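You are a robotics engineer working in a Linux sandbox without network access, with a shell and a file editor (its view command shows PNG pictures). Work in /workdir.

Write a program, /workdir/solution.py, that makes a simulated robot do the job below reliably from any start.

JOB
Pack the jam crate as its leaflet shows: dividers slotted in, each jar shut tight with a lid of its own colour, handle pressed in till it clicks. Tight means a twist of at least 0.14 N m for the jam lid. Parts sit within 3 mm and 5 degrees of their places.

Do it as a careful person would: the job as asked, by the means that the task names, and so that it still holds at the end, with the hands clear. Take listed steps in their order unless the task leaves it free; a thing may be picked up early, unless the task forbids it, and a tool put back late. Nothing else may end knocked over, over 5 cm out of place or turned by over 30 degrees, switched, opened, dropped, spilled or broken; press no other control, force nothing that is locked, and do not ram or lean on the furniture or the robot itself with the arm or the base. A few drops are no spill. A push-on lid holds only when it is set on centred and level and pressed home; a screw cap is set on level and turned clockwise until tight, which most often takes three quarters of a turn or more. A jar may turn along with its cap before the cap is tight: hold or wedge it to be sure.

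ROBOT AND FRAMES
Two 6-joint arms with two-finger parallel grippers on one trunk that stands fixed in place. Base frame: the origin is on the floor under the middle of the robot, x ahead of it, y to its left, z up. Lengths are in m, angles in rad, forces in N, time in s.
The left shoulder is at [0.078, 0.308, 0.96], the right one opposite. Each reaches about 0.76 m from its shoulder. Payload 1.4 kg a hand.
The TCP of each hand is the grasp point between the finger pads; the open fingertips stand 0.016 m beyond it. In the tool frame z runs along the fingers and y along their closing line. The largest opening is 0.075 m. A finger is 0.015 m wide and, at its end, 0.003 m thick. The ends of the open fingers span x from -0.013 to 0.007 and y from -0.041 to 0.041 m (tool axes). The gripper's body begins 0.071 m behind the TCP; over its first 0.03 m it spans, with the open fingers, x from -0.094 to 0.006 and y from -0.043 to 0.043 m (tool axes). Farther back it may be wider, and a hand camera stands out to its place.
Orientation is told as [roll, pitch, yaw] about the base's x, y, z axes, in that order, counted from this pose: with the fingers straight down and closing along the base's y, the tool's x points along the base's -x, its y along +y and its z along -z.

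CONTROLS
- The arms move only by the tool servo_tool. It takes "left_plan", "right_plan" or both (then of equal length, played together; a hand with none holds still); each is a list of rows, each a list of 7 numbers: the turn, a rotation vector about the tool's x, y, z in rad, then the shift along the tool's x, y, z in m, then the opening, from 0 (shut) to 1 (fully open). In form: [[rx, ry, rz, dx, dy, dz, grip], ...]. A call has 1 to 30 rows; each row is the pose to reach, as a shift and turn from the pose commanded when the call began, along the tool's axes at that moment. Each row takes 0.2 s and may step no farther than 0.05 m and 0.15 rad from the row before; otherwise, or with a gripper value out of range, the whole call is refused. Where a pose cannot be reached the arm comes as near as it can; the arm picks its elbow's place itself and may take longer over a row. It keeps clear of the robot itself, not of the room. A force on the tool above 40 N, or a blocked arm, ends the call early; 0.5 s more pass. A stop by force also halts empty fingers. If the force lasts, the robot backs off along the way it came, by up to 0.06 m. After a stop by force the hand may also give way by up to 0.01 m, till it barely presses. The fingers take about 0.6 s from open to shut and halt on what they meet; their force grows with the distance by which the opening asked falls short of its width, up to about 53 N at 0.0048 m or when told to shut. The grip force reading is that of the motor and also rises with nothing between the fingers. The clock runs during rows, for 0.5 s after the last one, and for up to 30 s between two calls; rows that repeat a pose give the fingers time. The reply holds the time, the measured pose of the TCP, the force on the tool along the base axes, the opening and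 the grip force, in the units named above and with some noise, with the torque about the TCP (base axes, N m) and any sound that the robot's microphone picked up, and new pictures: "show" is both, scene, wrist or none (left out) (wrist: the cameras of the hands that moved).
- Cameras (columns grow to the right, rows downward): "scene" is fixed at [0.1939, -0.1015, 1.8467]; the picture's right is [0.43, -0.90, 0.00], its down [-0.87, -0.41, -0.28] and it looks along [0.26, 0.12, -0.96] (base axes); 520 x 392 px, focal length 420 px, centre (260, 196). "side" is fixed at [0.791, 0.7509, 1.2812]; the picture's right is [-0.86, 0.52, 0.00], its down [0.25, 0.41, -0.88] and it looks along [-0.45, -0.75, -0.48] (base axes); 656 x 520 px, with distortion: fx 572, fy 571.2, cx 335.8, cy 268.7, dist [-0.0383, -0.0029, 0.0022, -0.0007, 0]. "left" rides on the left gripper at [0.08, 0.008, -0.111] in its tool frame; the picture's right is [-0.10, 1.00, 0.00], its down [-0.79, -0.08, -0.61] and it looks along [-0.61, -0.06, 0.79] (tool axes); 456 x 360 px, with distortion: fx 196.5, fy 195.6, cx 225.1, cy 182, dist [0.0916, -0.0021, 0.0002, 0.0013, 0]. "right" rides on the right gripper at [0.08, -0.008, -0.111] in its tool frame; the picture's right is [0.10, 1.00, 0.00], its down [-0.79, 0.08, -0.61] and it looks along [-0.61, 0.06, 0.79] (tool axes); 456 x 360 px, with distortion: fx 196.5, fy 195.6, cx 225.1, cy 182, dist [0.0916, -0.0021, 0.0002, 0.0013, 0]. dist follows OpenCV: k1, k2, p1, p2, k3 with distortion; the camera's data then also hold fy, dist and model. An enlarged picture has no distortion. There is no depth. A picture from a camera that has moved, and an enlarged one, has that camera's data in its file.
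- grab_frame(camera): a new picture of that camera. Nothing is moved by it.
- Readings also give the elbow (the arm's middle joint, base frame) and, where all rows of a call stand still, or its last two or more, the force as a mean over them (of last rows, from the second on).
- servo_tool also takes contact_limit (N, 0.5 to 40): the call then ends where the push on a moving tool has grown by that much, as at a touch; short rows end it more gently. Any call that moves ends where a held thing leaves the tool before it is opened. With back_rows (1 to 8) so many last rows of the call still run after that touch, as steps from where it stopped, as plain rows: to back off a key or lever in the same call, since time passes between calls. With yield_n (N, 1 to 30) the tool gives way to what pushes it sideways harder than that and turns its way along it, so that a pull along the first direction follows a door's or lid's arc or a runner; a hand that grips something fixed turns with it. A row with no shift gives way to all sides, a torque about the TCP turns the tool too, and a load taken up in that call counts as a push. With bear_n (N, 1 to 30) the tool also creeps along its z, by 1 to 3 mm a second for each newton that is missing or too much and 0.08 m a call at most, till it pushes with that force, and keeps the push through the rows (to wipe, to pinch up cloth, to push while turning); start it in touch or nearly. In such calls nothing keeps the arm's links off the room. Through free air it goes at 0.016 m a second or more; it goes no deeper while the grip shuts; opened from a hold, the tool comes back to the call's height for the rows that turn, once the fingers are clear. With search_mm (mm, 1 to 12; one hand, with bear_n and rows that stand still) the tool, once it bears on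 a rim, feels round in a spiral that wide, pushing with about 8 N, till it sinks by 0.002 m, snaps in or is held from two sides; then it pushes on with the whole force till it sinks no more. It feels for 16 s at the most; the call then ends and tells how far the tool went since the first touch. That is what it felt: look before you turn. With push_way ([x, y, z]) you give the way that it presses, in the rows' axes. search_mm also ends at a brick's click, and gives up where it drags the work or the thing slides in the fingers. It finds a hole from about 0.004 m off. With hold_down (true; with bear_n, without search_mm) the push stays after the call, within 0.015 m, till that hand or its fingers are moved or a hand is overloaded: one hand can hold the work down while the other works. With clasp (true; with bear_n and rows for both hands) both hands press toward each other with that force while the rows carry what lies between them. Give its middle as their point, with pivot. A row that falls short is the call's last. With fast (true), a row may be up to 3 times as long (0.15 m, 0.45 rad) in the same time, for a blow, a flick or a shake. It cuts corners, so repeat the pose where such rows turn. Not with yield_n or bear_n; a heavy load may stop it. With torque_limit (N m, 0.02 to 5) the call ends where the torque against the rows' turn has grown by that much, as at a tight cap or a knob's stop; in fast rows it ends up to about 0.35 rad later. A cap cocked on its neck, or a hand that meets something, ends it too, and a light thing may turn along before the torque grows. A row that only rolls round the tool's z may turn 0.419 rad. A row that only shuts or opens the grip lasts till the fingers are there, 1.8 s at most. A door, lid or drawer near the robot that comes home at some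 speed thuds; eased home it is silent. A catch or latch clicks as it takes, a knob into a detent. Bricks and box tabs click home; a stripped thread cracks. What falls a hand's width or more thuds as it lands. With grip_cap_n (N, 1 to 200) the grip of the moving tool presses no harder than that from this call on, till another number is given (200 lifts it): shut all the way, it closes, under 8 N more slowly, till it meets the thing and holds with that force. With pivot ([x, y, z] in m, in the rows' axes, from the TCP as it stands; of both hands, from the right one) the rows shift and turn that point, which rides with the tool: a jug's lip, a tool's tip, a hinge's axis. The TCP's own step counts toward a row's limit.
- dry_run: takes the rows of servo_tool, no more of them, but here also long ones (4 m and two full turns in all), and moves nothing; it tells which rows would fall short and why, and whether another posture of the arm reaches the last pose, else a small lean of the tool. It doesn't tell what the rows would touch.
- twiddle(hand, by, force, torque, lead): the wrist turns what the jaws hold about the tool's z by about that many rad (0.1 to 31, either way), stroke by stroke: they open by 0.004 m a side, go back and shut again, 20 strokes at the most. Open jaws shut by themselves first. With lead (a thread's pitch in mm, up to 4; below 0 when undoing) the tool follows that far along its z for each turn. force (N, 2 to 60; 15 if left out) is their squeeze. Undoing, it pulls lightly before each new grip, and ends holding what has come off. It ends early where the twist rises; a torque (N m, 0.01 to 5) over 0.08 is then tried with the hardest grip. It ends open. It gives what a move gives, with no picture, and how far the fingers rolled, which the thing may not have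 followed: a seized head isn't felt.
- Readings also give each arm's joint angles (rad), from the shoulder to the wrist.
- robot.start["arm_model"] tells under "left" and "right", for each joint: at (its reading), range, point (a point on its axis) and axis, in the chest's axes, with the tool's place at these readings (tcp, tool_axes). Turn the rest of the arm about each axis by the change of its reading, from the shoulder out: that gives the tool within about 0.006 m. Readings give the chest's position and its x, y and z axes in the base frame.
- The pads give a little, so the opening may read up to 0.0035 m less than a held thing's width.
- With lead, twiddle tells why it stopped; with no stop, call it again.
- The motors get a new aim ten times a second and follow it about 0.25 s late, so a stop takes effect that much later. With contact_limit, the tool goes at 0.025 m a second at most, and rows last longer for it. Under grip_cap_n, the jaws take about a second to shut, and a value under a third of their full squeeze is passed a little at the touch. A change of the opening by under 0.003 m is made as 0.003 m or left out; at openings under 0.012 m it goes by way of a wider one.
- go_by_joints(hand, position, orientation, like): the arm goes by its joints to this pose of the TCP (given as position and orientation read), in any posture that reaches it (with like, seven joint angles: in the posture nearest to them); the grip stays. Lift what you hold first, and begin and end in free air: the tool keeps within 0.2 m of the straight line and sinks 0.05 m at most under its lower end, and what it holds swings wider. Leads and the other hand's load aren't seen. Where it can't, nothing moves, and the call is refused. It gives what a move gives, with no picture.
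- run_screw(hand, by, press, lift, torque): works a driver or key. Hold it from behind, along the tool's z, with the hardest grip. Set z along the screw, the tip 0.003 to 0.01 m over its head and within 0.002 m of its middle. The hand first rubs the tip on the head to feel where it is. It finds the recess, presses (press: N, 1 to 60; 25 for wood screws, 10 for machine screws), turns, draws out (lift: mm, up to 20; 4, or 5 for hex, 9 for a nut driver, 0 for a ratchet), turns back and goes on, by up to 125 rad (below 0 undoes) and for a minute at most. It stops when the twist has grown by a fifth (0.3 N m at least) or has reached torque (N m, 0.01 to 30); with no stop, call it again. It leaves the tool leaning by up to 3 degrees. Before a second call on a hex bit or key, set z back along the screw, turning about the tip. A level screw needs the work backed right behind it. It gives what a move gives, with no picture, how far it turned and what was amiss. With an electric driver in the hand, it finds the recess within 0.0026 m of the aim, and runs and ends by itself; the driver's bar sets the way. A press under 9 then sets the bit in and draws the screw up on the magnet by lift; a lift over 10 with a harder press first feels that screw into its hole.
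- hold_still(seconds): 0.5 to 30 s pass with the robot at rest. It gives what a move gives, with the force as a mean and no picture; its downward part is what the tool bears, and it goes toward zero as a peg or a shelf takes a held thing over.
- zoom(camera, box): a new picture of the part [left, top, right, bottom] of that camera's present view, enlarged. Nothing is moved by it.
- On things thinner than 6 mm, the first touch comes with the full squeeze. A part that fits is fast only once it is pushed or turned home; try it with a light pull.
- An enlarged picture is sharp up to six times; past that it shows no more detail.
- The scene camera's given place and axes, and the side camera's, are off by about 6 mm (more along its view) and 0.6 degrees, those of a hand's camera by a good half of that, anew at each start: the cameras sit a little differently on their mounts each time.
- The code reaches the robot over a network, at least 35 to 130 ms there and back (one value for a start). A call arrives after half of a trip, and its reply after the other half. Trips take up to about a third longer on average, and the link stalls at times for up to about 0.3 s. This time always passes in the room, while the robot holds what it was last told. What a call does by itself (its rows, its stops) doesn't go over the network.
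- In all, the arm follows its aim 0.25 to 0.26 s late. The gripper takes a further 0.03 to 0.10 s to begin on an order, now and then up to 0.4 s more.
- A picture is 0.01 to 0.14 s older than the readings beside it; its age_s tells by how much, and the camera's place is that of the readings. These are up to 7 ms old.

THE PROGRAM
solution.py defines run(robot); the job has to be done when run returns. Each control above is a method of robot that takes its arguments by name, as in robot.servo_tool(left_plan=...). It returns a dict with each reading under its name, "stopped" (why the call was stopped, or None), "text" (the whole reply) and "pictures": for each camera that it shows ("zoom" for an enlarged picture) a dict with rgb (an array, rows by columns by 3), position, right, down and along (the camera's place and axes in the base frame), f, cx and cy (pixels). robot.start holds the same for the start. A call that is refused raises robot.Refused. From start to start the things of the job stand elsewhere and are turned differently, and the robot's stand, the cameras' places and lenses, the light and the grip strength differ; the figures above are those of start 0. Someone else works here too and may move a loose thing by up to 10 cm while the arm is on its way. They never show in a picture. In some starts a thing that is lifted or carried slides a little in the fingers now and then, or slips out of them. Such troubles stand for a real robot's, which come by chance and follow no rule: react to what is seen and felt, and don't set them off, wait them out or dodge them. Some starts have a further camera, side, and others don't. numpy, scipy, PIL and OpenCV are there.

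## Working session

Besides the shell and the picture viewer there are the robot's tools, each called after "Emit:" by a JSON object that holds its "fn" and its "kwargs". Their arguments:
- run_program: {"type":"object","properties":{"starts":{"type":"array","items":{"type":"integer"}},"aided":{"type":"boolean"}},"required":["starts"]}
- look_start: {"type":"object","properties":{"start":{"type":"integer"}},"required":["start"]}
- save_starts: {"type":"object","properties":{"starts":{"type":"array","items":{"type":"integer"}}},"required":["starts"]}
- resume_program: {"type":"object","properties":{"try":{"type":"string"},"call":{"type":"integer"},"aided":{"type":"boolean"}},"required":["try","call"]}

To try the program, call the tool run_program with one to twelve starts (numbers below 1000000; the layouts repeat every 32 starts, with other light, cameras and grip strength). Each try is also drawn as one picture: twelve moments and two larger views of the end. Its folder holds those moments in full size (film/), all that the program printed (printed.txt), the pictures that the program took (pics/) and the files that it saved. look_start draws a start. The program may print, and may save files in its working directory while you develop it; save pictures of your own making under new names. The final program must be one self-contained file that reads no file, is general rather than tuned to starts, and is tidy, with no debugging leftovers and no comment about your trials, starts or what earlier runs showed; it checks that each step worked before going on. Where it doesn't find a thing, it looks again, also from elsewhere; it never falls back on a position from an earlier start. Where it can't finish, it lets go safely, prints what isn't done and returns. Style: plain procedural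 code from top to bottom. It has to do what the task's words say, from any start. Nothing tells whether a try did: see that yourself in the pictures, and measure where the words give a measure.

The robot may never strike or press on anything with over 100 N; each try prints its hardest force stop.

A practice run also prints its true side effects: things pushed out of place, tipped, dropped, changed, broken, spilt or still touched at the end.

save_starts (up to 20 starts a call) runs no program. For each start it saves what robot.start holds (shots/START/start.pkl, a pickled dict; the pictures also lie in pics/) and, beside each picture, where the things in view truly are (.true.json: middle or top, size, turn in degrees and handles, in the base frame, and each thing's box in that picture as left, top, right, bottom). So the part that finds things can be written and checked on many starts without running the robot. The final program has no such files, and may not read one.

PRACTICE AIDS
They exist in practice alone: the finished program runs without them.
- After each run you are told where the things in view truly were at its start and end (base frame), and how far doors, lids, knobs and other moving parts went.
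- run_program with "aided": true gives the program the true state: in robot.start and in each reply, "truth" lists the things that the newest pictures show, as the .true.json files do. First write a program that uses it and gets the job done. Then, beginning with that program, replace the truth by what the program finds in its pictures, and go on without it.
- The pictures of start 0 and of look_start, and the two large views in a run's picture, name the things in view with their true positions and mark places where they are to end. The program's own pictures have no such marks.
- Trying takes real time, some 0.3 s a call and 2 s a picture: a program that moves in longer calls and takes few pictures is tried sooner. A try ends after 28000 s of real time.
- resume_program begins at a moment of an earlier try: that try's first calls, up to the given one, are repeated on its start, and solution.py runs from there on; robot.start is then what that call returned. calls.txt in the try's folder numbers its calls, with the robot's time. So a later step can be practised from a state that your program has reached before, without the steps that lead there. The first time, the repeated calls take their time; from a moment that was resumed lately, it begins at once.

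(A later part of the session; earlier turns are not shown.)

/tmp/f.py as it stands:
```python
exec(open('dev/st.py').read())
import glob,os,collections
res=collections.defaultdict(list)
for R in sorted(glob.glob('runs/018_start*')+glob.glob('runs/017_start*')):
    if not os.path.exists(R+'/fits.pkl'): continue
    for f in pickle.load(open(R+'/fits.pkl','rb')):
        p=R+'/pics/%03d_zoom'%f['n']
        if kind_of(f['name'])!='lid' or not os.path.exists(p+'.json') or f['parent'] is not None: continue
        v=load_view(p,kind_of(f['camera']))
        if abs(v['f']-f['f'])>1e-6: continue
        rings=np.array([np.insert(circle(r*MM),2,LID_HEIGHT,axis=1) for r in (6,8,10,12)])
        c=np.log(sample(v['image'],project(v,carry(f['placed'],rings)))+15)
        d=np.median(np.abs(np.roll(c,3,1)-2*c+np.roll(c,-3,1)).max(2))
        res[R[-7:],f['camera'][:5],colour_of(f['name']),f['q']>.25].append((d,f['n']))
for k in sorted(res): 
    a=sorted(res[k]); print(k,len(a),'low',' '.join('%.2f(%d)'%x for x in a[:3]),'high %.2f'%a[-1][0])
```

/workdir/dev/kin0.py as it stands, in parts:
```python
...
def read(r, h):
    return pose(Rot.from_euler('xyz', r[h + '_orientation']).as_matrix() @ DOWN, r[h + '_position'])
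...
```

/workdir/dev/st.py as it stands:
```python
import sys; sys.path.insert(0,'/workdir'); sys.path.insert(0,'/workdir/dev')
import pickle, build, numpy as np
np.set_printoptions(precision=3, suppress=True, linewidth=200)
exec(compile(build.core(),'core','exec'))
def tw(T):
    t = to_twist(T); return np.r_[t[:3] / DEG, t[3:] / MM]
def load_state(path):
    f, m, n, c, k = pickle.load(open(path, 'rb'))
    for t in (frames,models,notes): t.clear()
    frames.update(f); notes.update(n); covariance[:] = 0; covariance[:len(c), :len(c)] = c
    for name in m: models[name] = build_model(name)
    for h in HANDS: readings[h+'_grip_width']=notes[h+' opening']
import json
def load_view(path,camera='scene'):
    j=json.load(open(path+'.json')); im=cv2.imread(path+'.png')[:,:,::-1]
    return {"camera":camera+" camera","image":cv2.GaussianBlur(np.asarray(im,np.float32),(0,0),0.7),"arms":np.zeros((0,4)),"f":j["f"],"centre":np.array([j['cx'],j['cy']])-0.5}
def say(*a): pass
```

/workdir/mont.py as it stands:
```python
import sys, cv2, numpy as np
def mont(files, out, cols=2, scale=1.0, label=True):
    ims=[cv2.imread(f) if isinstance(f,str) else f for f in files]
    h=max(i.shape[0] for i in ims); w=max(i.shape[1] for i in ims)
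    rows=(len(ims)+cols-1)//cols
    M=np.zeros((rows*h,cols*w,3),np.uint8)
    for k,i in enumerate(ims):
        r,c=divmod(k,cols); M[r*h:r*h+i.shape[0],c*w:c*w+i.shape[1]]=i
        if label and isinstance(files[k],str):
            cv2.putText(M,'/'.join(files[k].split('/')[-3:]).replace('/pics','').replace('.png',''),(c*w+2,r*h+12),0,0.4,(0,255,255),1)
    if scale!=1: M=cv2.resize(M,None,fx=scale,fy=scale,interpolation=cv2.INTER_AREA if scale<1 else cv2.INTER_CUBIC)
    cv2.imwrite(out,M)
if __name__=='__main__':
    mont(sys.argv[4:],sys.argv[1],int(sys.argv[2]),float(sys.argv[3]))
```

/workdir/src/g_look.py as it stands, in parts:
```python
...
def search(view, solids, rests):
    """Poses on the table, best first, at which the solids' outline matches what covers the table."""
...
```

```bash
cd /workdir; cat src/g_look.py
```

```text
# ---------------------------------------------------------------- looking

LEAST_FIT = {"crate": 0.42, "lid": 0.25, "tipped": 0.42}  # the share of a model's edges that must show
TINTS = {"red": (65, 0), "orange": (55, 42), "purple": (10, -15)}
JAR_SPIN = 12 * DEG
GRID = 3 * MM
SPOTS = np.array([[(x, y, TABLE_Z) for y in np.arange(-0.58, 0.44, GRID)] for x in np.arange(0.135, 0.76, GRID)])


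def arm_balls(hand, camera):
    """Balls (x, y, z, radius) in a camera's frame that cover a hand's body and its forearm."""
    tool = place(hand, camera)
    elbow = carry(inverse(read_tool(readings, hand)), np.array(readings[hand + "_elbow"]))
    balls = np.r_[HAND_BALLS, np.insert(np.linspace(FOREARM_END, elbow, 10), 3, 45 * MM, axis=1)]
    return np.c_[carry(tool, balls[:, :3]), balls[:, 3]]


def take_view(robot, camera, points=SPOTS[::20, ::20].reshape(-1, 3)):
    """An enlarged picture around points of the base frame, or None where they are out of sight."""
    frame = frames[camera + " camera"]
    lens = frame["lens"]
    size = np.array(lens["rgb"].shape[1::-1], float)
    seen = carry(inverse(place(camera + " camera")), points)
    flat = (seen[:, :2] / np.maximum(seen[:, 2:], 0.02)).clip(-2, 2)
    flat *= 1 + lens.get("dist", [0])[0] * (flat ** 2).sum(1, keepdims=True)
    pixels = (flat * lens["f"] + (lens["cx"], lens["cy"])).clip(0, size)
    if np.ptp(pixels, axis=0).min() < 1:
        return None
    half = size / 2 * np.clip(1.1 * (np.ptp(pixels, axis=0) / size).max(), 1 / 6, 1)
    middle = np.clip((pixels.min(0) + pixels.max(0)) / 2, half, size - half)
    box = np.r_[middle - half, middle + half].round()
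    picture = robot.zoom(camera=camera, box=[int(side) for side in box])["pictures"]["zoom"]
    if camera in HANDS:
        note_tool(camera, camera_pose(picture) @ inverse(frame["mount"]))
        arms = np.zeros((0, 4))
    else:
        arms = np.concatenate([arm_balls(hand, camera + " camera") for hand in HANDS])
    image = cv2.GaussianBlur(np.asarray(picture["rgb"], np.float32), (0, 0), 0.7)
    return {"camera": camera + " camera", "image": image, "arms": arms,
            "f": picture["f"], "centre": np.array([picture["cx"], picture["cy"]]) - 0.5}


def model_of(name):
    if name in HANDS:
        return assemble(finger_solids(readings[name + "_grip_width"]))
    return models[name]


def view_of(robot, camera, name, margin=4 * MM):
    """An enlarged picture of where a thing may be."""
    effect = relative(name, camera + " camera")[1]
    margin += 2.5 * np.sqrt(np.diag(effect @ covariance @ effect.T)[3:].max())
    points = carry(place(name), model_of(name)["point"])
    return take_view(robot, camera, np.concatenate([points + margin * way for way in np.r_[np.eye(3), -np.eye(3)]]))


def fit_view(view, name, least):
    """Fits a thing to a picture and, from the quality least on, takes the fit in. Returns its quality."""
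    model = model_of(name)
    middle, size = model["point"].mean(0), model["point"].std(0).max() * 1.5
    for last in (False, True):
        placed, effect = relative(name, view["camera"])
        sight = middle - inverse(placed)[:3, 3]
        blur = max(0.15 * MM, 0.5 * np.linalg.norm(sight) / view["f"])
        bias = np.diag(np.repeat([blur / size, blur], 3) ** 2)
        bias[3:, 3:] += np.outer(sight, sight) * (0.7 * blur / size) ** 2
        bias = adjoint(shift(*middle)) @ bias @ adjoint(shift(*middle)).T
        prior = 2 * effect @ covariance @ effect.T + 4 * bias
        others = [(model_of(other), place(other, view["camera"])) for other in [*models, *HANDS] if other != name]
        twist, information, quality = fit_model(view, model, placed, prior, others)
        if quality < least:
            return quality
        final = last or np.linalg.norm(twist[3:]) + size * np.linalg.norm(twist[:3]) < 4 * MM
        damping = np.linalg.inv(np.eye(6) + information @ bias)
        correct(effect, damping @ information, damping @ (information + np.linalg.inv(prior)) @ twist, final)
        if final:
            return quality


def recognise(view, name, slip=None):
    """Whether a picture shows a thing where it should be or, if that fits clearly better, moved by about slip."""
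    if view is None:
        return False
    least = LEAST_FIT.get(kind_of(name), 0.33)
    if slip is not None:
        held = frames[name]["parent"] in HANDS
        gain = 0.18 if held and kind_of(name) in ("short", "long") else 0.08  # a held divider shows only its edge
        better = max(least if held and name in JARS else least + 0.1, fit_view(view, name, np.inf) + gain)
        before = covariance.copy()
        loosen(name, slip)
        covariance[frames[name]["slot"], frames[name]["slot"]][2, 2] += JAR_SPIN ** 2 * (name in JARS)
        if fit_view(view, name, better) >= better:
            say("SLIPPED", name)  #DEV
            return True
        covariance[:] = before
    return fit_view(view, name, least) >= least


def measure(robot, camera, name, slip=None):
    """Looks at a thing. Returns whether it is there."""
    return recognise(view_of(robot, camera, name, 4 * MM if slip is None else 8 * MM), name, slip)


def colours_at(view, points):
    """The picture's colours at rows of points of the base frame; grey where they are out of the picture."""
    places = project(view, carry(inverse(place(view["camera"])), points))
    shown = ((places > 0) & (places < view["image"].shape[1::-1])).all(-1, keepdims=True)
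    return np.where(shown, sample(view["image"], places), 128.0)


def ring_colours(view, where, radii, heights):
    """The picture's colours along level rings (mm) round the axis of a pose."""
    rings = [np.insert(circle(radius), 2, height, axis=1) for radius in radii for height in heights]
    return colours_at(view, carry(where, np.array(rings) * MM))


def tint_seen(view, where, kind):
    """Red less green and green less blue of a lid or a jar's jam, by its most vivid places: glare pales the rest."""
    colours = ring_colours(view, where, range(4, 17, 3), (2, 8, 14) if kind == "lid" else (30, 44, 58))
    vivid = np.ptp(colours, axis=2)
    return -np.diff(np.median(colours[vivid >= np.percentile(vivid, 70)], axis=0))


def tint_error(tint, name):
    return ((tint - TINTS[colour_of(name)]) ** 2).sum()


def sort_by_colour(names):
    """Shares out the names of like things on the table anew, so that their tints suit them best as a whole."""
    errors = [[tint_error(notes["tints"][old], new) - (old == new) for new in names] for old in names]
    renamed = {names[old]: names[new] for old, new in zip(*linear_sum_assignment(errors))}
    for table in (frames, notes["tints"], notes["labels"]):
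        table.update({new: table[old] for old, new in renamed.items() if old in table})


def is_checked(view, where):
    """Whether the checked pattern of a lid's top shows at this pose."""
    logs = np.log(ring_colours(view, where, (6, 8, 10), [LID_HEIGHT / MM]) + 15)
    pattern = np.median(np.abs(np.roll(logs, 3, 1) - 2 * logs + np.roll(logs, -3, 1)).max(2))
    say("pattern %.2f" % pattern)  #DEV
    return pattern > 0.12


def read_labels(view, name):
    """Tells a jar's labelled sides by their print and turns its frame's y toward them. Returns whether it had to."""
    across, high = np.meshgrid(np.arange(-17, 18), np.arange(15, 35))
    face = np.stack([across, np.full(across.shape, -25), high], -1) * MM
    for quarter in range(4):
        side = place(name) @ upright((0, 0, 0), quarter * np.pi / 2)
        facing = -unit(carry(inverse(side), place(view["camera"])[:3, 3]) - face.mean((0, 1)))[1]
        green = np.log(colours_at(view, carry(side, face))[..., 1] + 15)
        detail = np.abs(green[:, 6:] - 2 * green[:, 3:-3] + green[:, :-6]).mean()
        printed, in_sight = np.clip((detail - 0.085) / 0.03, -1, 1), np.clip((facing - 0.03) / 0.07, 0, 1)
        notes["labels"][name] += (-1) ** quarter * printed * in_sight
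    say("labels", name, "%.2f" % notes["labels"][name])  #DEV
    if notes["labels"][name] >= 0:
        return False
    quarter_turn, slot = upright((0, 0, 0), np.pi / 2), frames[name]["slot"]
    notes["labels"][name] *= -1
    frames[name]["pose"] = frames[name]["pose"] @ quarter_turn
    covariance[slot] = adjoint(quarter_turn).T @ covariance[slot]
    covariance[:, slot] = covariance[:, slot] @ adjoint(quarter_turn)
    return True


# ---------------------------------------------------------------- maps of the table, and finding things on it

def mat_map(view):
    """For each spot of the table's grid, how much it looks like bare mat (0 to 1)."""
    logs = np.log(cv2.blur(colours_at(view, SPOTS), (2, 2)) + 5)
    blueness = logs[..., 1:] - logs[..., :1]
    bluish = (blueness > (0.05, 0.2)).all(-1)
    usual = np.median(blueness[bluish], axis=0) if bluish.any() else 1.0
    return (2.5 * (blueness / usual).min(-1) - 0.7).clip(0, 1).astype(np.float32)


def find_mat(view):
    """The mat's lowest and highest x and y."""
    pieces, stats = cv2.connectedComponentsWithStats((mat_map(view) > 0.7).astype(np.uint8))[1:3]
    mat = pieces == 1 + stats[1:, cv2.CC_STAT_AREA].argmax()
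    rows, columns = (np.flatnonzero(mat.sum(axis) > least)[[0, -1]] for axis, least in ((1, 60), (0, 12)))
    return SPOTS[rows, columns, :2]


def on_mat(points, margin):
    low, high = notes["mat"]
    return ((points[..., :2] > low + margin) & (points[..., :2] < high - margin)).all(-1)


def bare_map(view):
    """Like mat_map; off the mat, a spot is bare where it looks like the rest of its row."""
    logs = np.log(cv2.blur(colours_at(view, SPOTS), (2, 2)) + 5)
    tint = logs - 0.8 * logs.mean(-1, keepdims=True)
    plain = (1.5 - np.linalg.norm(tint - median_filter(tint, (1, 61, 1)), axis=2) / 0.08).clip(0, 1)
    return np.maximum(mat_map(view), plain * ~on_mat(SPOTS, 8 * MM)).astype(np.float32)


def silhouette(solids, where, eye):
    """The spots of the table's grid that solids hide from an eye."""
    mask = np.zeros(SPOTS.shape[:2], np.uint8)
    for part in solids:
        rays = carry(where, part["corners"]) - eye
        cells = (eye + rays * (TABLE_Z - eye[2]) / np.minimum(rays[:, 2:], -0.01) - SPOTS[0, 0])[:, 1::-1] / GRID
        cv2.fillConvexPoly(mask, cv2.convexHull((8 * cells).round().astype(np.int32)), 1, shift=3)
    return mask


def disc(cells):
    return cv2.getStructuringElement(cv2.MORPH_ELLIPSE, (2 * cells + 1, 2 * cells + 1))


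def distance_to(mask):
    return GRID * cv2.distanceTransform((mask == 0).astype(np.uint8), cv2.DIST_L2, 5).clip(0, 1000)


def map_value(grid, points):
    """What a map of the table holds under points of the base frame."""
    cells = ((points[..., :2] - SPOTS[0, 0, :2]) / GRID).round().astype(int).clip(0, np.array(grid.shape) - 1)
    return grid[cells[..., 0], cells[..., 1]]


def map_strangers(view):
    """Notes where the mat lies, and how far each spot is from anything on it that is not a known part."""
    notes["mat"], eye = find_mat(view), place(view["camera"])[:3, 3]
    known = np.zeros(SPOTS.shape[:2], np.uint8)
    for name in models:
        known |= silhouette(models[name]["solids"], place(name), eye)
    strange = (mat_map(view) < 0.15) & on_mat(SPOTS, 12 * MM) & (distance_to(known) > 12 * MM)
    notes["room"] = distance_to(cv2.morphologyEx(strange.astype(np.uint8), cv2.MORPH_OPEN, np.ones((2, 2))))


def undisturbed(robot):
    """Whether no bare mat shows where a thing should stand."""
    bare, eye = mat_map(take_view(robot, "scene")) > 0.8, place("scene camera")[:3, 3]
    covered = [silhouette(models[name]["solids"], place(name), eye) for name in on_table()]
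    cores = [cv2.erode(mask, np.ones((5, 5))) > 0 for mask in covered]
    say("bare", {n: round(float(bare[c].mean()), 2) for n, c in zip(on_table(), cores) if bare[c].mean() > 0.03})  #DEV
    return all(bare[core].sum() <= 0.2 * core.sum() for core in cores)


def search(view, solids, rests):
    """Poses on the table, best first, at which the solids' outline matches what covers the table."""
    bare, eye = bare_map(view), place(view["camera"])[:3, 3]
    middle = np.array(bare.shape) // 2
    centre = SPOTS[tuple(middle)]
    scores = np.zeros((len(rests), *bare.shape), np.float32)
    for rows, columns in itertools.product(*(np.array_split(np.arange(n), 1 + n // 70) for n in bare.shape)):
        tile = np.ix_(rows, columns)
        for score, rest in zip(scores, rests):
            inside = silhouette(solids, shift(*centre) @ rest, eye + centre - SPOTS[tile].mean((0, 1)))
            border = cv2.dilate(inside, disc(4)) - cv2.dilate(inside, disc(1))
            left, top, width, height = cv2.boundingRect(np.r_[np.argwhere(border), [middle]][:, ::-1].astype(np.int32))
            kernel = border / max(1, border.sum()) - inside / max(1, inside.sum())
            kernel, anchor = kernel[top:top + height, left:left + width], (int(middle[1] - left), int(middle[0] - top))
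            score[tile] = cv2.filter2D(bare, -1, kernel, anchor=anchor, borderType=cv2.BORDER_CONSTANT)[tile]
    best = scores.max(0) * on_mat(SPOTS, -25 * MM)
    peaks = np.argwhere((best == cv2.dilate(best, np.ones((13, 13)))) & (best > 0.3))
    return [shift(*SPOTS[row, column]) @ rests[scores[:, row, column].argmax()]
            for row, column in sorted(peaks, key=lambda peak: -best[tuple(peak)])]


def build_model(name):
    """The rack's model includes the parts that still stand in it, the crate's the dividers that are home."""
    inside = {"rack": {part: RACK_PLACES[part] for part in notes["racked"]}, "crate": notes["slotted"]}.get(name, {})
    pieces = [piece for part, where in inside.items() for piece in moved(solids_of(part), where)]
    return assemble(solids_of(name) + pieces)


def rests_of(kind):
    """The poses in which a kind of part is looked for."""
    yaws = {"crate": range(0, 180, 5), "rack": range(-40, 41, 5), "jar": range(0, 90, 15),
            "tipped": range(0, 360, 15), "lid": [0]}[kind]
    return [upright((0, 0, 0), yaw * DEG) for yaw in yaws]


def occupied(point):
    """Whether a point of the table lies under a thing that is known."""
    return any(depth_outside(part, carry(inverse(place(name)), point[None] + 3 * MM * UP))[0] < 5 * MM
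               for name in on_table() for part in models[name]["solids"])


def suppose(view, name, where):
    """Enters a thing at a rough pose on the table. Returns how well the view agrees."""
    models[name] = build_model(name)
    set_frame(name, view["camera"], inverse(place(view["camera"])) @ where, np.zeros(6))
    lay_down(name, None, where, spread(0.1, {"jar": 15, "tipped": 12, "lid": 0}.get(kind_of(name), 4), 5, 0.1))
    return fit_view(view, name, np.inf)


def identify(robot, camera, where, names):
    """Takes a close look at a likely pose, and enters the one of these like things that it shows."""
    kind = kind_of(names[0])
    corners = carry(where, build_model(names[0])["corners"])
    view = take_view(robot, camera, np.r_[corners + 10 * MM, corners - 10 * MM])
    if view is None or kind == "lid" and not is_checked(view, where):
        return
    name, reversed_pose = names[0], where @ upright((0, 0, 0), np.pi)
    if kind in ("jar", "lid"):
        tint = tint_seen(view, where, kind)
        name = min(names, key=lambda name: tint_error(tint, name))
        notes["tints"][name] = tint
        say("tint", name, tint)  #DEV
    if kind == "crate" and where[:3, 0] @ notes["purple_end"] < 0:
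        where = reversed_pose
    if kind == "tipped" and suppose(view, name, reversed_pose) > suppose(view, name, where):
        where = reversed_pose
    suppose(view, name, where)
    if len(visible_edges(view, models[name], place(name, view["camera"]), [])[0]) < 50 or not recognise(view, name):
        del models[name]
    elif kind == "jar":
        notes["labels"][name] = 0.0
        read_labels(view, name)


def missing():
    """The things to search for; a jar that was known and is gone may have tipped over."""
    names = [name for name in ("crate", "rack", *JARS, *LIDS)
             if name not in models and name not in notes["done"] and TIPPED.get(name) not in models]
    return names + [TIPPED[name] for name in names if name in notes["labels"]]


def find_in_view(robot, view):
    """Looks over as much of the table as a view shows for the things that are missing."""
    camera = kind_of(view["camera"])
    for kind in ("crate", "rack", "jar", "lid", "tipped"):
        wanted = [name for name in missing() if kind_of(name) == kind]
        if not wanted:
            continue
        solids, tries = build_model(wanted[0])["solids"], len(wanted) + 12
        for part in riding_on(wanted[0]):
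            solids += moved(models[part]["solids"], frames[part]["pose"])
        before = place(view["camera"])
        for where in search(view, solids, rests_of(kind)):
            where[:2, 3] = carry(place(view["camera"]) @ inverse(before), where[:3, 3])[:2]
            if wanted and tries and not occupied(where[:3, 3]):
                identify(robot, camera, where, wanted)
                wanted, tries = [name for name in wanted if name not in models], tries - 1
        standing = [name for name in on_table() if kind_of(name) == kind]
        if kind in ("jar", "lid") and standing:
            sort_by_colour(standing)
```

```bash
cd /workdir; R=runs/040_start122; python3 mont.py v/h122.png 3 0.55 $R/fit1162.jpg $R/fit1164.jpg $R/fit1169.jpg $R/raw1162.jpg $R/raw1164.jpg $R/raw1169.jpg
```

```text
(no output)
```

View /workdir/v/h122.png

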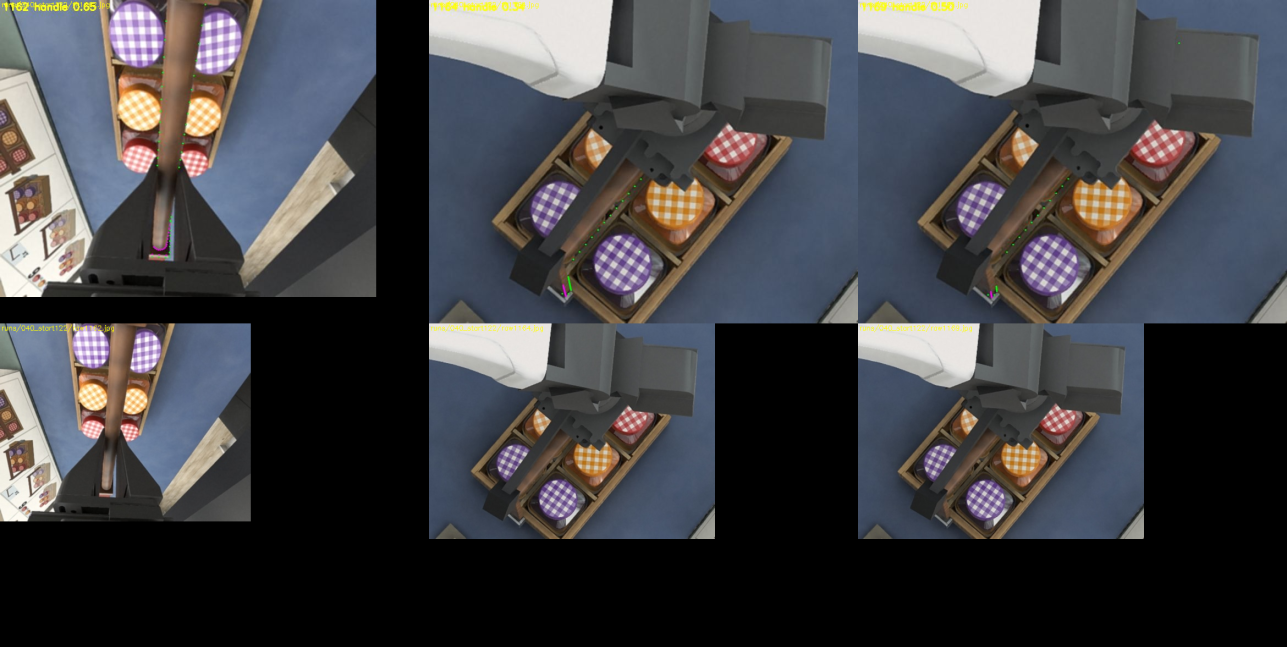

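```bash
cd /workdir; cat src/h_move.py; cat trace.py | head -90
```

```text
# ---------------------------------------------------------------- moving

FULL_OPENING = 75 * MM
PARKED = {"left": np.array([0.9, 0.1, 0.2, -0.4, 0.0, -0.2]), "right": np.array([-1.05, 0.15, 0.15, -0.4, 0.0, 0.15])}
JOINT_MARGIN = np.array([0.1, 0.1, 0.42, 0.04, 0.1, 0.12])
FINGER_STATIONS = [(z, np.interp(z, (-55, -12, 16), (25.4, 7.7, 3.1)), np.interp(z, (-55, 16), (-94, -7.3)))
                   for z in (16, 12, 8, 4, 0, -5, -10, -15, -20, -26, -33, -40, -47, -55)]  # z, thickness, back's x
STIFFNESS = np.array([72, 68, 70, 17, 10, 10])  # N m per rad
STRANGER_HEIGHT, AMPLE = 60 * MM, 15 * MM
BODY_FRONT, BODY_TOP = 0.185, 0.88  # the slab that carries the arms, with a margin
LEAFLET_START, LEAFLET_LEAN = 0.32, 0.4  # along the mat's far edge from its right end; set-back per height


def joints_for(hand, tools):
    """The joint readings at which a hand truly takes these poses."""
    over_foot = inverse(frames[hand + " foot"]["pose"]) @ tools @ inverse(frames[hand]["pose"])
    return arm_joints(over_foot) - frames[hand + " joints"]["offsets"]


def tools_at(hand, joints):
    """The poses that a hand truly takes at these joint readings."""
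    over_foot = arm_pose(joints + frames[hand + " joints"]["offsets"])
    return frames[hand + " foot"]["pose"] @ over_foot @ frames[hand]["pose"]


def slack(hand, tools):
    """By how many rad the tightest joint keeps its margin at these poses; below zero they are out of reach."""
    joints = joints_for(hand, tools)
    as_read, actual = (np.minimum(angles - JOINT_LOW, JOINT_HIGH - angles)
                       for angles in (joints, joints + frames[hand + " joints"]["offsets"]))
    return (np.minimum(as_read, actual + (0, 0, 0, 1, 0, 1)) - JOINT_MARGIN).min(-1)


def hand_balls(opening, load=None):
    """Balls (x, y, z, radius) that make up a hand, with the points of what it carries."""
    fingers = [(x, side * (opening / MM / 2 + y), z, 0) for z, thick, back in FINGER_STATIONS for side in (1, -1)
               for x, y in ((5.5, 0), (5.5, thick), (back / 2, (thick + 3) / 2), (back, 3), (back, 0))]
    carried = np.zeros((0, 3)) if load is None else load[::1 + len(load) // 150]
    return np.r_[np.array(fingers) * MM, HAND_BALLS, np.insert(carried, 3, 0, axis=1)]


def present_balls(hand):
    loads = [carry(place(name, hand), models[name]["point"]) for name in riding_on(hand)]
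    return hand_balls(readings[hand + "_grip_width"], np.concatenate(loads) if loads else None)


def obstacles(*skip):
    """The models and poses of all things but these."""
    return [(models[name], place(name)) for name in models if name not in skip]


def clearance(tools, balls, things):
    """For each tool pose, the gap (up to AMPLE) to the robot's body, things, strangers on the mat and the leaflets."""
    points, radii = carry(tools, balls[:, :3]).reshape(-1, 3), np.tile(balls[:, 3], len(tools))
    x, y, z = points.T.copy()
    gaps = np.minimum(np.maximum(x - BODY_FRONT, z - BODY_TOP) - radii, AMPLE)
    if "room" in notes:
        (_, right_end), (far_edge, _) = notes["mat"]
        leaflets = np.maximum(far_edge + LEAFLET_LEAN * (z - TABLE_Z) - x, right_end + LEAFLET_START - y)
        strangers = np.maximum(map_value(notes["room"], points) - GRID, z - TABLE_Z - STRANGER_HEIGHT)
        gaps = np.minimum(gaps, np.minimum(leaflets, strangers) - radii)
    for model, where in things:
        corners = carry(where, model["corners"])
        middle, half = (corners.max(0) + corners.min(0)) / 2, np.ptp(corners, axis=0) / 2 + AMPLE
        near = np.flatnonzero(z - radii < middle[2] + half[2])
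        beside = np.maximum(np.abs(x[near] - middle[0]) - half[0], np.abs(y[near] - middle[1]) - half[1])
        near = near[beside < radii[near]]
        local = carry(inverse(where), points[near])
        for part in model["solids"] if len(near) else ():
            if np.ptp(part["corners"][:, 2]) > 0.5 * MM:
                gaps[near] = np.minimum(gaps[near], depth_outside(part, local) - radii[near])
    return gaps.reshape(len(tools), -1).min(1)


def play(robot, hand, path):
    """Steers through joint readings, row by row, from where the arm stands. Returns why it stopped, if it did."""
    start, tools = arm_pose(frames[hand + " joints"]["read"]), arm_pose(np.array(path))
    for first in range(0, len(tools), 30):
        steps = to_twist(inverse(start) @ tools[first:first + 30])
        rows = np.insert(steps, 6, min(1.0, notes[hand + " opening"] / FULL_OPENING), axis=1)
        stopped = note(robot.servo_tool(**{hand + "_plan": rows.tolist()}))["stopped"]
        if stopped:
            return stopped
        start = start @ from_twist(steps[-1])
    return None


def set_opening(robot, hand, opening):
    """Moves the fingers and returns how far apart they end."""
    notes[hand + " opening"] = opening
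    play(robot, hand, [frames[hand + " joints"]["read"]])
    return readings[hand + "_grip_width"]


def line(start, goal, step):
    """Poses from start (left out) to goal, no more than a row apart."""
    twist = to_twist(inverse(start) @ goal)
    count = 1 + int(max(np.linalg.norm(twist[3:]) / step, np.linalg.norm(twist[:3]) / 0.1))
    return start @ from_twist(np.linspace(0, 1, count + 1)[1:, None] * twist)


def glide(robot, hand, goal, step=15 * MM):
    """Moves the tool straight to a pose, taking up the backlash of joints that turn back."""
    arm, path = frames[hand + " joints"], joints_for(hand, line(place(hand), goal, step))
    lead = np.clip(3 * (path - arm["read"]), arm["trail"] - BACKLASH, arm["trail"] + BACKLASH)
    return play(robot, hand, path + lead)


def push_down(robot, hand, force):
    """Adds so many N to the downward push of a hand that bears on something, by the stiffness of its joints."""
    joints = frames[hand + " joints"]["read"]
    tool, jacobian = arm_jacobian(joints)
    return play(robot, hand, [joints + jacobian[3:].T @ tool[2, :3] * -force * share / STIFFNESS
                              for share in np.linspace(0, 1, 2 + int(abs(force) / 4))[1:]])


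def misfit(hand, goal, points):
    """The largest level and upright distances of points on the tool from where a tool pose would have them."""
    error = carry(goal, points) - carry(place(hand), points)
    return np.linalg.norm(error[:, :2], axis=1).max(), np.abs(error[:, 2]).max()


def settle(robot, hand, goal, points, level=0.7 * MM, height=2.5 * MM, tries=10):
    """Nudges the sticking joints till points on the tool are where the pose goal() would have them.

    Returns whether they are near there; it stops short where the hand is blocked.
    """
    lag = np.zeros(3)
    for attempt in range(tries):
        off, high = misfit(hand, goal(), points)
        if off < level * (1 + attempt / tries) and high < height or np.linalg.norm(lag) > 20 * MM:
            break
        aim = place(hand) @ from_twist(to_twist(inverse(place(hand)) @ goal()) * (1.0 if attempt == 0 else 0.7))
        glide(robot, hand, aim)
        lag += (aim - place(hand))[:3, 3]
    return max(misfit(hand, goal(), points)) < 4 * MM


def rise(robot, hand, height):
    """Lifts the tool straight up; where it was pressing down, the first of the way only eases that push."""
    top = place(hand)[2, 3] + height
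    for _ in range(3):
        if place(hand)[2, 3] < top - 4 * MM:
            glide(robot, hand, shift(z=top - place(hand)[2, 3]) @ place(hand), 8 * MM)


def way_up(hand, joints, top):
    """Joint readings that lift the tool to a height: straight up while the arm reaches, then from the shoulder."""
    tool = tools_at(hand, joints)
    tools = pose(position=np.arange(0, max(top - tool[2, 3], MM), 8 * MM)[:, None] * UP) @ tool
    tools = tools[:max(1, np.cumprod(slack(hand, tools) > -0.1).sum())]
    straight = joints_for(hand, tools)
    swings = np.arange(0.02, min(0.9, (top - tools[-1, 2, 3]) / 0.42), 0.02)[:, None] * (0, -1, 0, 1, 0, 0)
    return np.r_[straight, np.minimum(straight[-1] + swings, np.maximum(straight[-1], JOINT_HIGH - JOINT_MARGIN))]


def route(hand, goal):
    """The lowest clear way to these joint readings: up, across and down again. Near its ends it may be tight."""
    start, balls, things = frames[hand + " joints"]["read"], present_balls(hand), obstacles(*riding_on(hand))
    ends = tools_at(hand, np.array([start, goal]))
    end_gaps, best = clearance(ends, balls, things), (-6 * MM, None)
    lowest = TABLE_Z + (50 if riding_on(hand) else 75) * MM
    for top in ends[:, 2, 3].min() + np.arange(0, 0.32, 0.015):
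        up, down = way_up(hand, start, top), way_up(hand, goal, top)[::-1]
        across = np.linspace(up[-1], down[0], 2 + int(np.abs(down[0] - up[-1]).max() / 0.02))
        points = carry(tools_at(hand, across), balls[:, :3])
        far = np.linalg.norm(points[0] - points[-1], axis=1).max() > 40 * MM
        if far and (points[..., 2] - balls[:, 3]).min() < lowest:
            continue
        path = np.r_[up, across[1:-1], down]
        tools = tools_at(hand, path)
        aside = np.linalg.norm(tools[:, None, :2, 3] - ends[:, :2, 3], axis=2)
        needed = np.minimum((end_gaps + 0.3 * aside - 3 * MM).min(1), 14 * MM)
        spare = (clearance(tools, balls, things) - needed).min()
        if spare > 0:
            return path
        best = max(best, (spare, path), key=lambda option: option[0])
    return best[1]


def travel(robot, hand, goal):
    """Takes the arm to these joint readings along a clear way. Returns whether it got there."""
    if goal is not PARKED[hand]:
        park(robot, HANDS[hand == "left"])
    path = route(hand, goal)
    if path is None:
        say("no route")  #DEV
        return False
    tools = arm_pose(path)
    steps = to_twist(np.linalg.inv(tools[:-1]) @ tools[1:])
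    pace = 22 * MM if riding_on(hand) else 35 * MM
    in_rows = np.maximum(np.linalg.norm(steps[:, 3:], axis=1) / pace, np.linalg.norm(steps[:, :3], axis=1) / 0.125)
    gone = np.r_[0, np.cumsum(in_rows)]
    count = 3 + int(gone[-1])
    marks = np.interp(np.arange(1, count + 2), [0, 2, count - 2, count] if count > 4 else [0, count],
                      [0, 1, gone[-1] - 1, gone[-1]] if count > 4 else [0, gone[-1]])
    return play(robot, hand, np.transpose([np.interp(marks, gone, angles) for angles in path.T])) is None


def park(robot, hand):
    if np.abs(frames[hand + " joints"]["read"] - PARKED[hand]).max() > 0.1:
        travel(robot, hand, PARKED[hand])


def hover_over(robot, hand, point, height, swing=0.0):
    """Takes a hand to where its camera looks down at a point of the table. Returns whether it got there."""
    toward = unit((point - ARM_FOOT[hand][:3, 3]) * (1, 1, 0))
    heading = np.arctan2(toward[1], toward[0]) + swing
    tools = np.array([tool_pose(point + height * UP - back * toward, heading, pitch * DEG)
                      for back in (0.05, 0.1, 0.15, 0.2) for pitch in range(0, 31, 5)])
    reachable = tools[slack(hand, tools) > 0]
    return len(reachable) > 0 and travel(robot, hand, joints_for(hand, reachable[0]))cat: trace.py: No such file or directory
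```

```bash
cd /workdir; cat > dev/pecks.py <<'E'
import glob,re,sys,pickle
for pat in sys.argv[1:]:
  for d in sorted(glob.glob('runs/%s_start*'%pat), key=lambda s:int(s.split('start')[1])):
    try: L=open(d+'/trace.txt').read().split('\n')
    except: continue
    i=[k for k,l in enumerate(L) if 'PLAN handle -> crate' in l]
    if not i: print(d,'none'); continue
    T=L[i[0]:]
    pl=T[0].split('] ')[1]
    n=0; out=[]; last=None
    for l in T:
        if 'deliver handle rack' in l: break
        if 'settled' in l:
            if last: out.append(last)
            n+=1
        if '] lower' in l: last=re.search(r'lower \[(.*?)\]',l).group(1).split()[3:]
    ent=[l for l in T if 'entered' in l]
    print(d[5:], 'pitch',pl.split('pitch')[1].split()[0], 'pecks',n, ' | '.join(','.join(o) for o in out)[:100])
E
python3 dev/pecks.py 033 034 039 040
```

```text
033_start8 pitch 10 pecks 1 
033_start13 pitch 20 pecks 1 
033_start15 pitch 15 pecks 1 
033_start66 pitch 20 pecks 1 
033_start68 pitch 10 pecks 1 
033_start71 pitch 10 pecks 1 
033_start75 pitch 15 pecks 1 
033_start79 pitch 15 pecks 1 
033_start97 pitch 15 pecks 1 
033_start102 pitch 20 pecks 1 
033_start105 pitch 10 pecks 1 
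033_start108 pitch 15 pecks 1 
034_start224 pitch 25 pecks 1 
034_start225 pitch 15 pecks 1 
034_start226 pitch 25 pecks 1 
034_start227 pitch 20 pecks 1 
034_start228 pitch 10 pecks 1 
034_start229 pitch 15 pecks 1 
034_start230 pitch 20 pecks 1 
034_start231 pitch 15 pecks 1 
034_start234 pitch 10 pecks 1 
034_start235 pitch 15 pecks 1 
034_start237 pitch 20 pecks 1 
034_start238 pitch 20 pecks 3 0.8,-1.8,23.4 | 0.6,-1.6,22.2
039_start23 pitch 15 pecks 3 1.,-1.8,27.9 | 1.9,-1.6,26.7
039_start26 pitch 10 pecks 3 2.6,-0.9,26.7 | 0.,-0.1,27.3
039_start58 pitch 10 pecks 2 0.7,-0.1,21.2
039_start90 pitch 10 pecks 1 
040_start48 pitch 20 pecks 2 0.9,-0.1,28.1
040_start49 pitch 20 pecks 1 
040_start50 pitch 20 pecks 6 0.1,0.3,31.1 | 1.3,-0.9,29.7 | 0.4,-0.1,31.8 | 0.7,-0.9,28.6 | 3.,-0.3,24.1
040_start51 pitch 15 pecks 1 
040_start52 pitch 10 pecks 2 2.1,-1.4,26.2
040_start53 pitch 15 pecks 1 
040_start54 pitch 15 pecks 1 
040_start55 pitch 15 pecks 1 
040_start56 pitch 20 pecks 2 0.7,-1.,22.7
040_start57 pitch 20 pecks 1 
040_start59 pitch 15 pecks 1 
040_start122 pitch 10 pecks 6 -0.9,0.4,22. | -0.5,0.7,21.7 | -0.6,-0.1,22.8 | 0.8,-1.6,22.9 | -0.4,-0.6,21.7
```

```bash
cd /workdir; for f in j_handle h_move g_look f_filter; do echo "=== $f"; diff <(grep -v '#DEV' bak/src_034/$f.py) <(grep -v '#DEV' src/$f.py) | cut -c1-135 | head -120; done | head -330
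```

```text
=== j_handle
4a5
> # How far a part may move unseen: on the table, as the fingers shut, between the pads, and in the rack.
110c111,112
<         settle(robot, hand, lambda: holding_at(hand, name, base, home, entry + 4 * MM), carry(place(name, hand), feet), tries=tries)
---
>         points = carry(place(name, hand), feet)
>         settle(robot, hand, lambda: holding_at(hand, name, base, home, entry + 4 * MM), points, tries=tries)
153c155
<     A jar or lid that is blocked feels for its way in. Other parts would turn in the fingers, and are lifted for a new try.
---
>     A jar or lid that is blocked feels for its way in. Other parts would turn in the fingers: they are lifted again.
158c160,161
<     if np.isinf(costs.min()) or not travel(robot, hand, joints_for(hand, holding_at(hand, name, base, home, entry + 20 * MM))):
---
>     above = joints_for(hand, holding_at(hand, name, base, home, entry + 20 * MM))
>     if np.isinf(costs.min()) or not travel(robot, hand, above):
205c208
< # ---------------------------------------------------------------- the last stretch: sliding in, screwing on, pressing home
---
> # ---------------------------------------------------------------- sliding in, screwing on, pressing home
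208c211,213
< TIGHT_TWIST, LEAST_TURN, JAR_PLAY = 0.32, 120 * DEG, 6 * DEG
---
> TIGHT_TWIST = 0.32  # N m over the usual reading: 0.14 with ample room for the joints' friction
> LEAST_TURN = 120 * DEG  # a lid that binds sooner sits askew
> JAR_PLAY = 6 * DEG  # how far a jar can turn in its cell, either way
240c245,246
<     tools = [upright(axis + climb * min(1, 3 * share) * UP, angle * share) @ shift(*-axis) @ place(hand) for share in shares]
---
>     tools = [upright(axis + climb * min(1, 3 * share) * UP, angle * share) @ shift(*-axis) @ place(hand)
>              for share in shares]
281c287
<     """Looks at a part that has been let go, a divider from the side. Returns whether it is not seen out of its place."""
---
>     """Looks at a part that has been let go, a divider from the side. Returns False where it is out of its place."""
=== h_move
7,8c7,8
<                    for z in (16, 12, 8, 4, 0, -5, -10, -15, -20, -26, -33, -40, -47, -55)]  # z, thickness, x of the back
< STIFFNESS = np.array([72, 68, 70, 17, 10, 10])
---
>                    for z in (16, 12, 8, 4, 0, -5, -10, -15, -20, -26, -33, -40, -47, -55)]  # z, thickness, back's x
> STIFFNESS = np.array([72, 68, 70, 17, 10, 10])  # N m per rad
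10c10
< BODY_FRONT, BODY_TOP = 0.2, 0.88
---
> BODY_FRONT, BODY_TOP = 0.185, 0.88  # the slab that carries the arms, with a margin
21c21,23
<     return frames[hand + " foot"]["pose"] @ arm_pose(joints + frames[hand + " joints"]["offsets"]) @ frames[hand]["pose"]
---
>     """The poses that a hand truly takes at these joint readings."""
>     over_foot = arm_pose(joints + frames[hand + " joints"]["offsets"])
>     return frames[hand + " foot"]["pose"] @ over_foot @ frames[hand]["pose"]
27,28c29,31
<     room = [np.minimum(angles - JOINT_LOW, JOINT_HIGH - angles) for angles in (joints, joints + frames[hand + " joints"]["offsets"])]
<     return (np.minimum(room[0], room[1] + (0, 0, 0, 1, 0, 1)) - JOINT_MARGIN).min(-1)
---
>     as_read, actual = (np.minimum(angles - JOINT_LOW, JOINT_HIGH - angles)
>                        for angles in (joints, joints + frames[hand + " joints"]["offsets"]))
>     return (np.minimum(as_read, actual + (0, 0, 0, 1, 0, 1)) - JOINT_MARGIN).min(-1)
55c58,59
<         behind = np.maximum(notes["mat"][1, 0] + LEAFLET_LEAN * (z - TABLE_Z) - x, notes["mat"][0, 1] + LEAFLET_START - y)
---
>         (_, right_end), (far_edge, _) = notes["mat"]
>         leaflets = np.maximum(far_edge + LEAFLET_LEAN * (z - TABLE_Z) - x, right_end + LEAFLET_START - y)
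57c61
<         gaps = np.minimum(gaps, np.minimum(behind, strangers) - radii)
---
>         gaps = np.minimum(gaps, np.minimum(leaflets, strangers) - radii)
62c66,67
<         near = near[np.maximum(np.abs(x[near] - middle[0]) - half[0], np.abs(y[near] - middle[1]) - half[1]) < radii[near]]
---
>         beside = np.maximum(np.abs(x[near] - middle[0]) - half[0], np.abs(y[near] - middle[1]) - half[1])
>         near = near[beside < radii[near]]
100c105,106
<     return play(robot, hand, path + np.clip(3 * (path - arm["read"]), arm["trail"] - BACKLASH, arm["trail"] + BACKLASH))
---
>     lead = np.clip(3 * (path - arm["read"]), arm["trail"] - BACKLASH, arm["trail"] + BACKLASH)
>     return play(robot, hand, path + lead)
161c167,168
<         if np.linalg.norm(points[0] - points[-1], axis=1).max() > 40 * MM and (points[..., 2] - balls[:, 3]).min() < lowest:
---
>         far = np.linalg.norm(points[0] - points[-1], axis=1).max() > 40 * MM
>         if far and (points[..., 2] - balls[:, 3]).min() < lowest:
166c173,174
<         spare = (clearance(tools, balls, things) - np.minimum((end_gaps + 0.3 * aside - 3 * MM).min(1), 14 * MM)).min()
---
>         needed = np.minimum((end_gaps + 0.3 * aside - 3 * MM).min(1), 14 * MM)
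>         spare = (clearance(tools, balls, things) - needed).min()
183c191,192
<     gone = np.r_[0, np.cumsum(np.maximum(np.linalg.norm(steps[:, 3:], axis=1) / pace, np.linalg.norm(steps[:, :3], axis=1) / 0.125))]
---
>     in_rows = np.maximum(np.linalg.norm(steps[:, 3:], axis=1) / pace, np.linalg.norm(steps[:, :3], axis=1) / 0.125)
>     gone = np.r_[0, np.cumsum(in_rows)]
198c207,208
<     tools = np.array([tool_pose(point + height * UP - back * toward, np.arctan2(toward[1], toward[0]) + swing, pitch * DEG)
---
>     heading = np.arctan2(toward[1], toward[0]) + swing
>     tools = np.array([tool_pose(point + height * UP - back * toward, heading, pitch * DEG)
=== g_look
3c3
< LEAST_FIT = {"crate": 0.42, "lid": 0.25, "tipped": 0.42}
---
> LEAST_FIT = {"crate": 0.42, "lid": 0.25, "tipped": 0.42}  # the share of a model's edges that must show
7c7
< SPOTS = np.stack(np.meshgrid(np.arange(0.18, 0.76, GRID), np.arange(-0.58, 0.44, GRID), [TABLE_Z], indexing="ij"), -1)[:, :, 0]
---
> SPOTS = np.array([[(x, y, TABLE_Z) for y in np.arange(-0.58, 0.44, GRID)] for x in np.arange(0.135, 0.76, GRID)])
35,37c35,40
<     arms = np.zeros((0, 4)) if camera in HANDS else np.concatenate([arm_balls(hand, camera + " camera") for hand in HANDS])
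<     return {"camera": camera + " camera", "image": cv2.GaussianBlur(np.asarray(picture["rgb"], np.float32), (0, 0), 0.7),
<             "f": picture["f"], "centre": np.array([picture["cx"], picture["cy"]]) - 0.5, "arms": arms}
---
>         arms = np.zeros((0, 4))
>     else:
>         arms = np.concatenate([arm_balls(hand, camera + " camera") for hand in HANDS])
>     image = cv2.GaussianBlur(np.asarray(picture["rgb"], np.float32), (0, 0), 0.7)
>     return {"camera": camera + " camera", "image": image, "arms": arms,
>             "f": picture["f"], "centre": np.array([picture["cx"], picture["cy"]]) - 0.5}
83,84c86,88
<         surely_there = name in JARS and frames[name]["parent"] in HANDS
<         better = max(least if surely_there else least + 0.1, fit_view(view, name, np.inf) + 0.08)
---
>         held = frames[name]["parent"] in HANDS
>         gain = 0.18 if held and kind_of(name) in ("short", "long") else 0.08  # a held divider shows only its edge
>         better = max(least if held and name in JARS else least + 0.1, fit_view(view, name, np.inf) + gain)
113c117
<     """Red less green and green less blue of a lid or the jam in a jar, by its most vivid places: glare pales the rest."""
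---
>     """Red less green and green less blue of a lid or a jar's jam, by its most vivid places: glare pales the rest."""
147c151,152
<         notes["labels"][name] += (-1) ** quarter * np.clip((detail - 0.085) / 0.03, -1, 1) * np.clip((facing - 0.03) / 0.07, 0, 1)
---
>         printed, in_sight = np.clip((detail - 0.085) / 0.03, -1, 1), np.clip((facing - 0.03) / 0.07, 0, 1)
>         notes["labels"][name] += (-1) ** quarter * printed * in_sight
217c222,224
<     known = np.any([silhouette(models[name]["solids"], place(name), eye) for name in models] + [SPOTS[..., 2] < 0], axis=0)
---
>     known = np.zeros(SPOTS.shape[:2], np.uint8)
>     for name in models:
>         known |= silhouette(models[name]["solids"], place(name), eye)
225c232,233
<     cores = [cv2.erode(silhouette(models[name]["solids"], place(name), eye), np.ones((5, 5))) > 0 for name in on_table()]
---
>     covered = [silhouette(models[name]["solids"], place(name), eye) for name in on_table()]
>     cores = [cv2.erode(mask, np.ones((5, 5))) > 0 for mask in covered]
232a241
>     centre = SPOTS[tuple(middle)]
237c246
<             inside = silhouette(solids, shift(*SPOTS[tuple(middle)]) @ rest, eye + SPOTS[tuple(middle)] - SPOTS[tile].mean((0, 1)))
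---
>             inside = silhouette(solids, shift(*centre) @ rest, eye + centre - SPOTS[tile].mean((0, 1)))
240,242c249,251
<             kernel = (border / max(1, border.sum()) - inside / max(1, inside.sum()))[top:top + height, left:left + width]
<             score[tile] = cv2.filter2D(bare, -1, kernel, anchor=(int(middle[1] - left), int(middle[0] - top)),
<                                        borderType=cv2.BORDER_CONSTANT)[tile]
---
>             kernel = border / max(1, border.sum()) - inside / max(1, inside.sum())
>             kernel, anchor = kernel[top:top + height, left:left + width], (int(middle[1] - left), int(middle[0] - top))
>             score[tile] = cv2.filter2D(bare, -1, kernel, anchor=anchor, borderType=cv2.BORDER_CONSTANT)[tile]
252c261,262
<     return assemble(solids_of(name) + [piece for part, where in inside.items() for piece in moved(solids_of(part), where)])
---
>     pieces = [piece for part, where in inside.items() for piece in moved(solids_of(part), where)]
>     return assemble(solids_of(name) + pieces)
=== f_filter
1c1
< # ---------------------------------------------------------------- what is known: a tree of frames under one Kalman filter
---
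> # ---------------------------------------------------------------- what is known: a tree of frames under one filter
3,6c3,6
< frames = {}
< models = {}
< readings = {}
< notes = {}
---
> frames = {}  # for each frame its parent, its pose there (an arm: its joints) and its slot in the covariance
> models = {}  # the shapes of the things whose place is known
> readings = {}  # the robot's latest reply
> notes = {}  # how far the job has got, and the maps of the table
28a29
>     """Like locate, in the frame of base."""
39c40
<     """Lets a frame have moved by about this twist: along the base axes or, for a held part, the tool's axes at its pads."""
---
>     """Lets a frame have moved by about this twist, along the base axes or, for a held part, those of the pads."""
103c104
<     """Takes in a tool pose as the motors read it; the links trail them, and the hand's own error changes on the way."""
---
>     """Takes in a tool pose as the motors read it; the links trail them, and the hand's error changes on the way."""
133a135
>     """Enters the arms and the cameras, each where the robot says it is."""
146,147c148,149
<             frames[camera + " joints"].update(read=arm_joints(inverse(ARM_FOOT[camera]) @ tool), offsets=np.zeros(6),
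<                                               trail=np.zeros(6))
---
>             joints = arm_joints(inverse(ARM_FOOT[camera]) @ tool)
>             frames[camera + " joints"].update(read=joints, offsets=np.zeros(6), trail=np.zeros(6))
```

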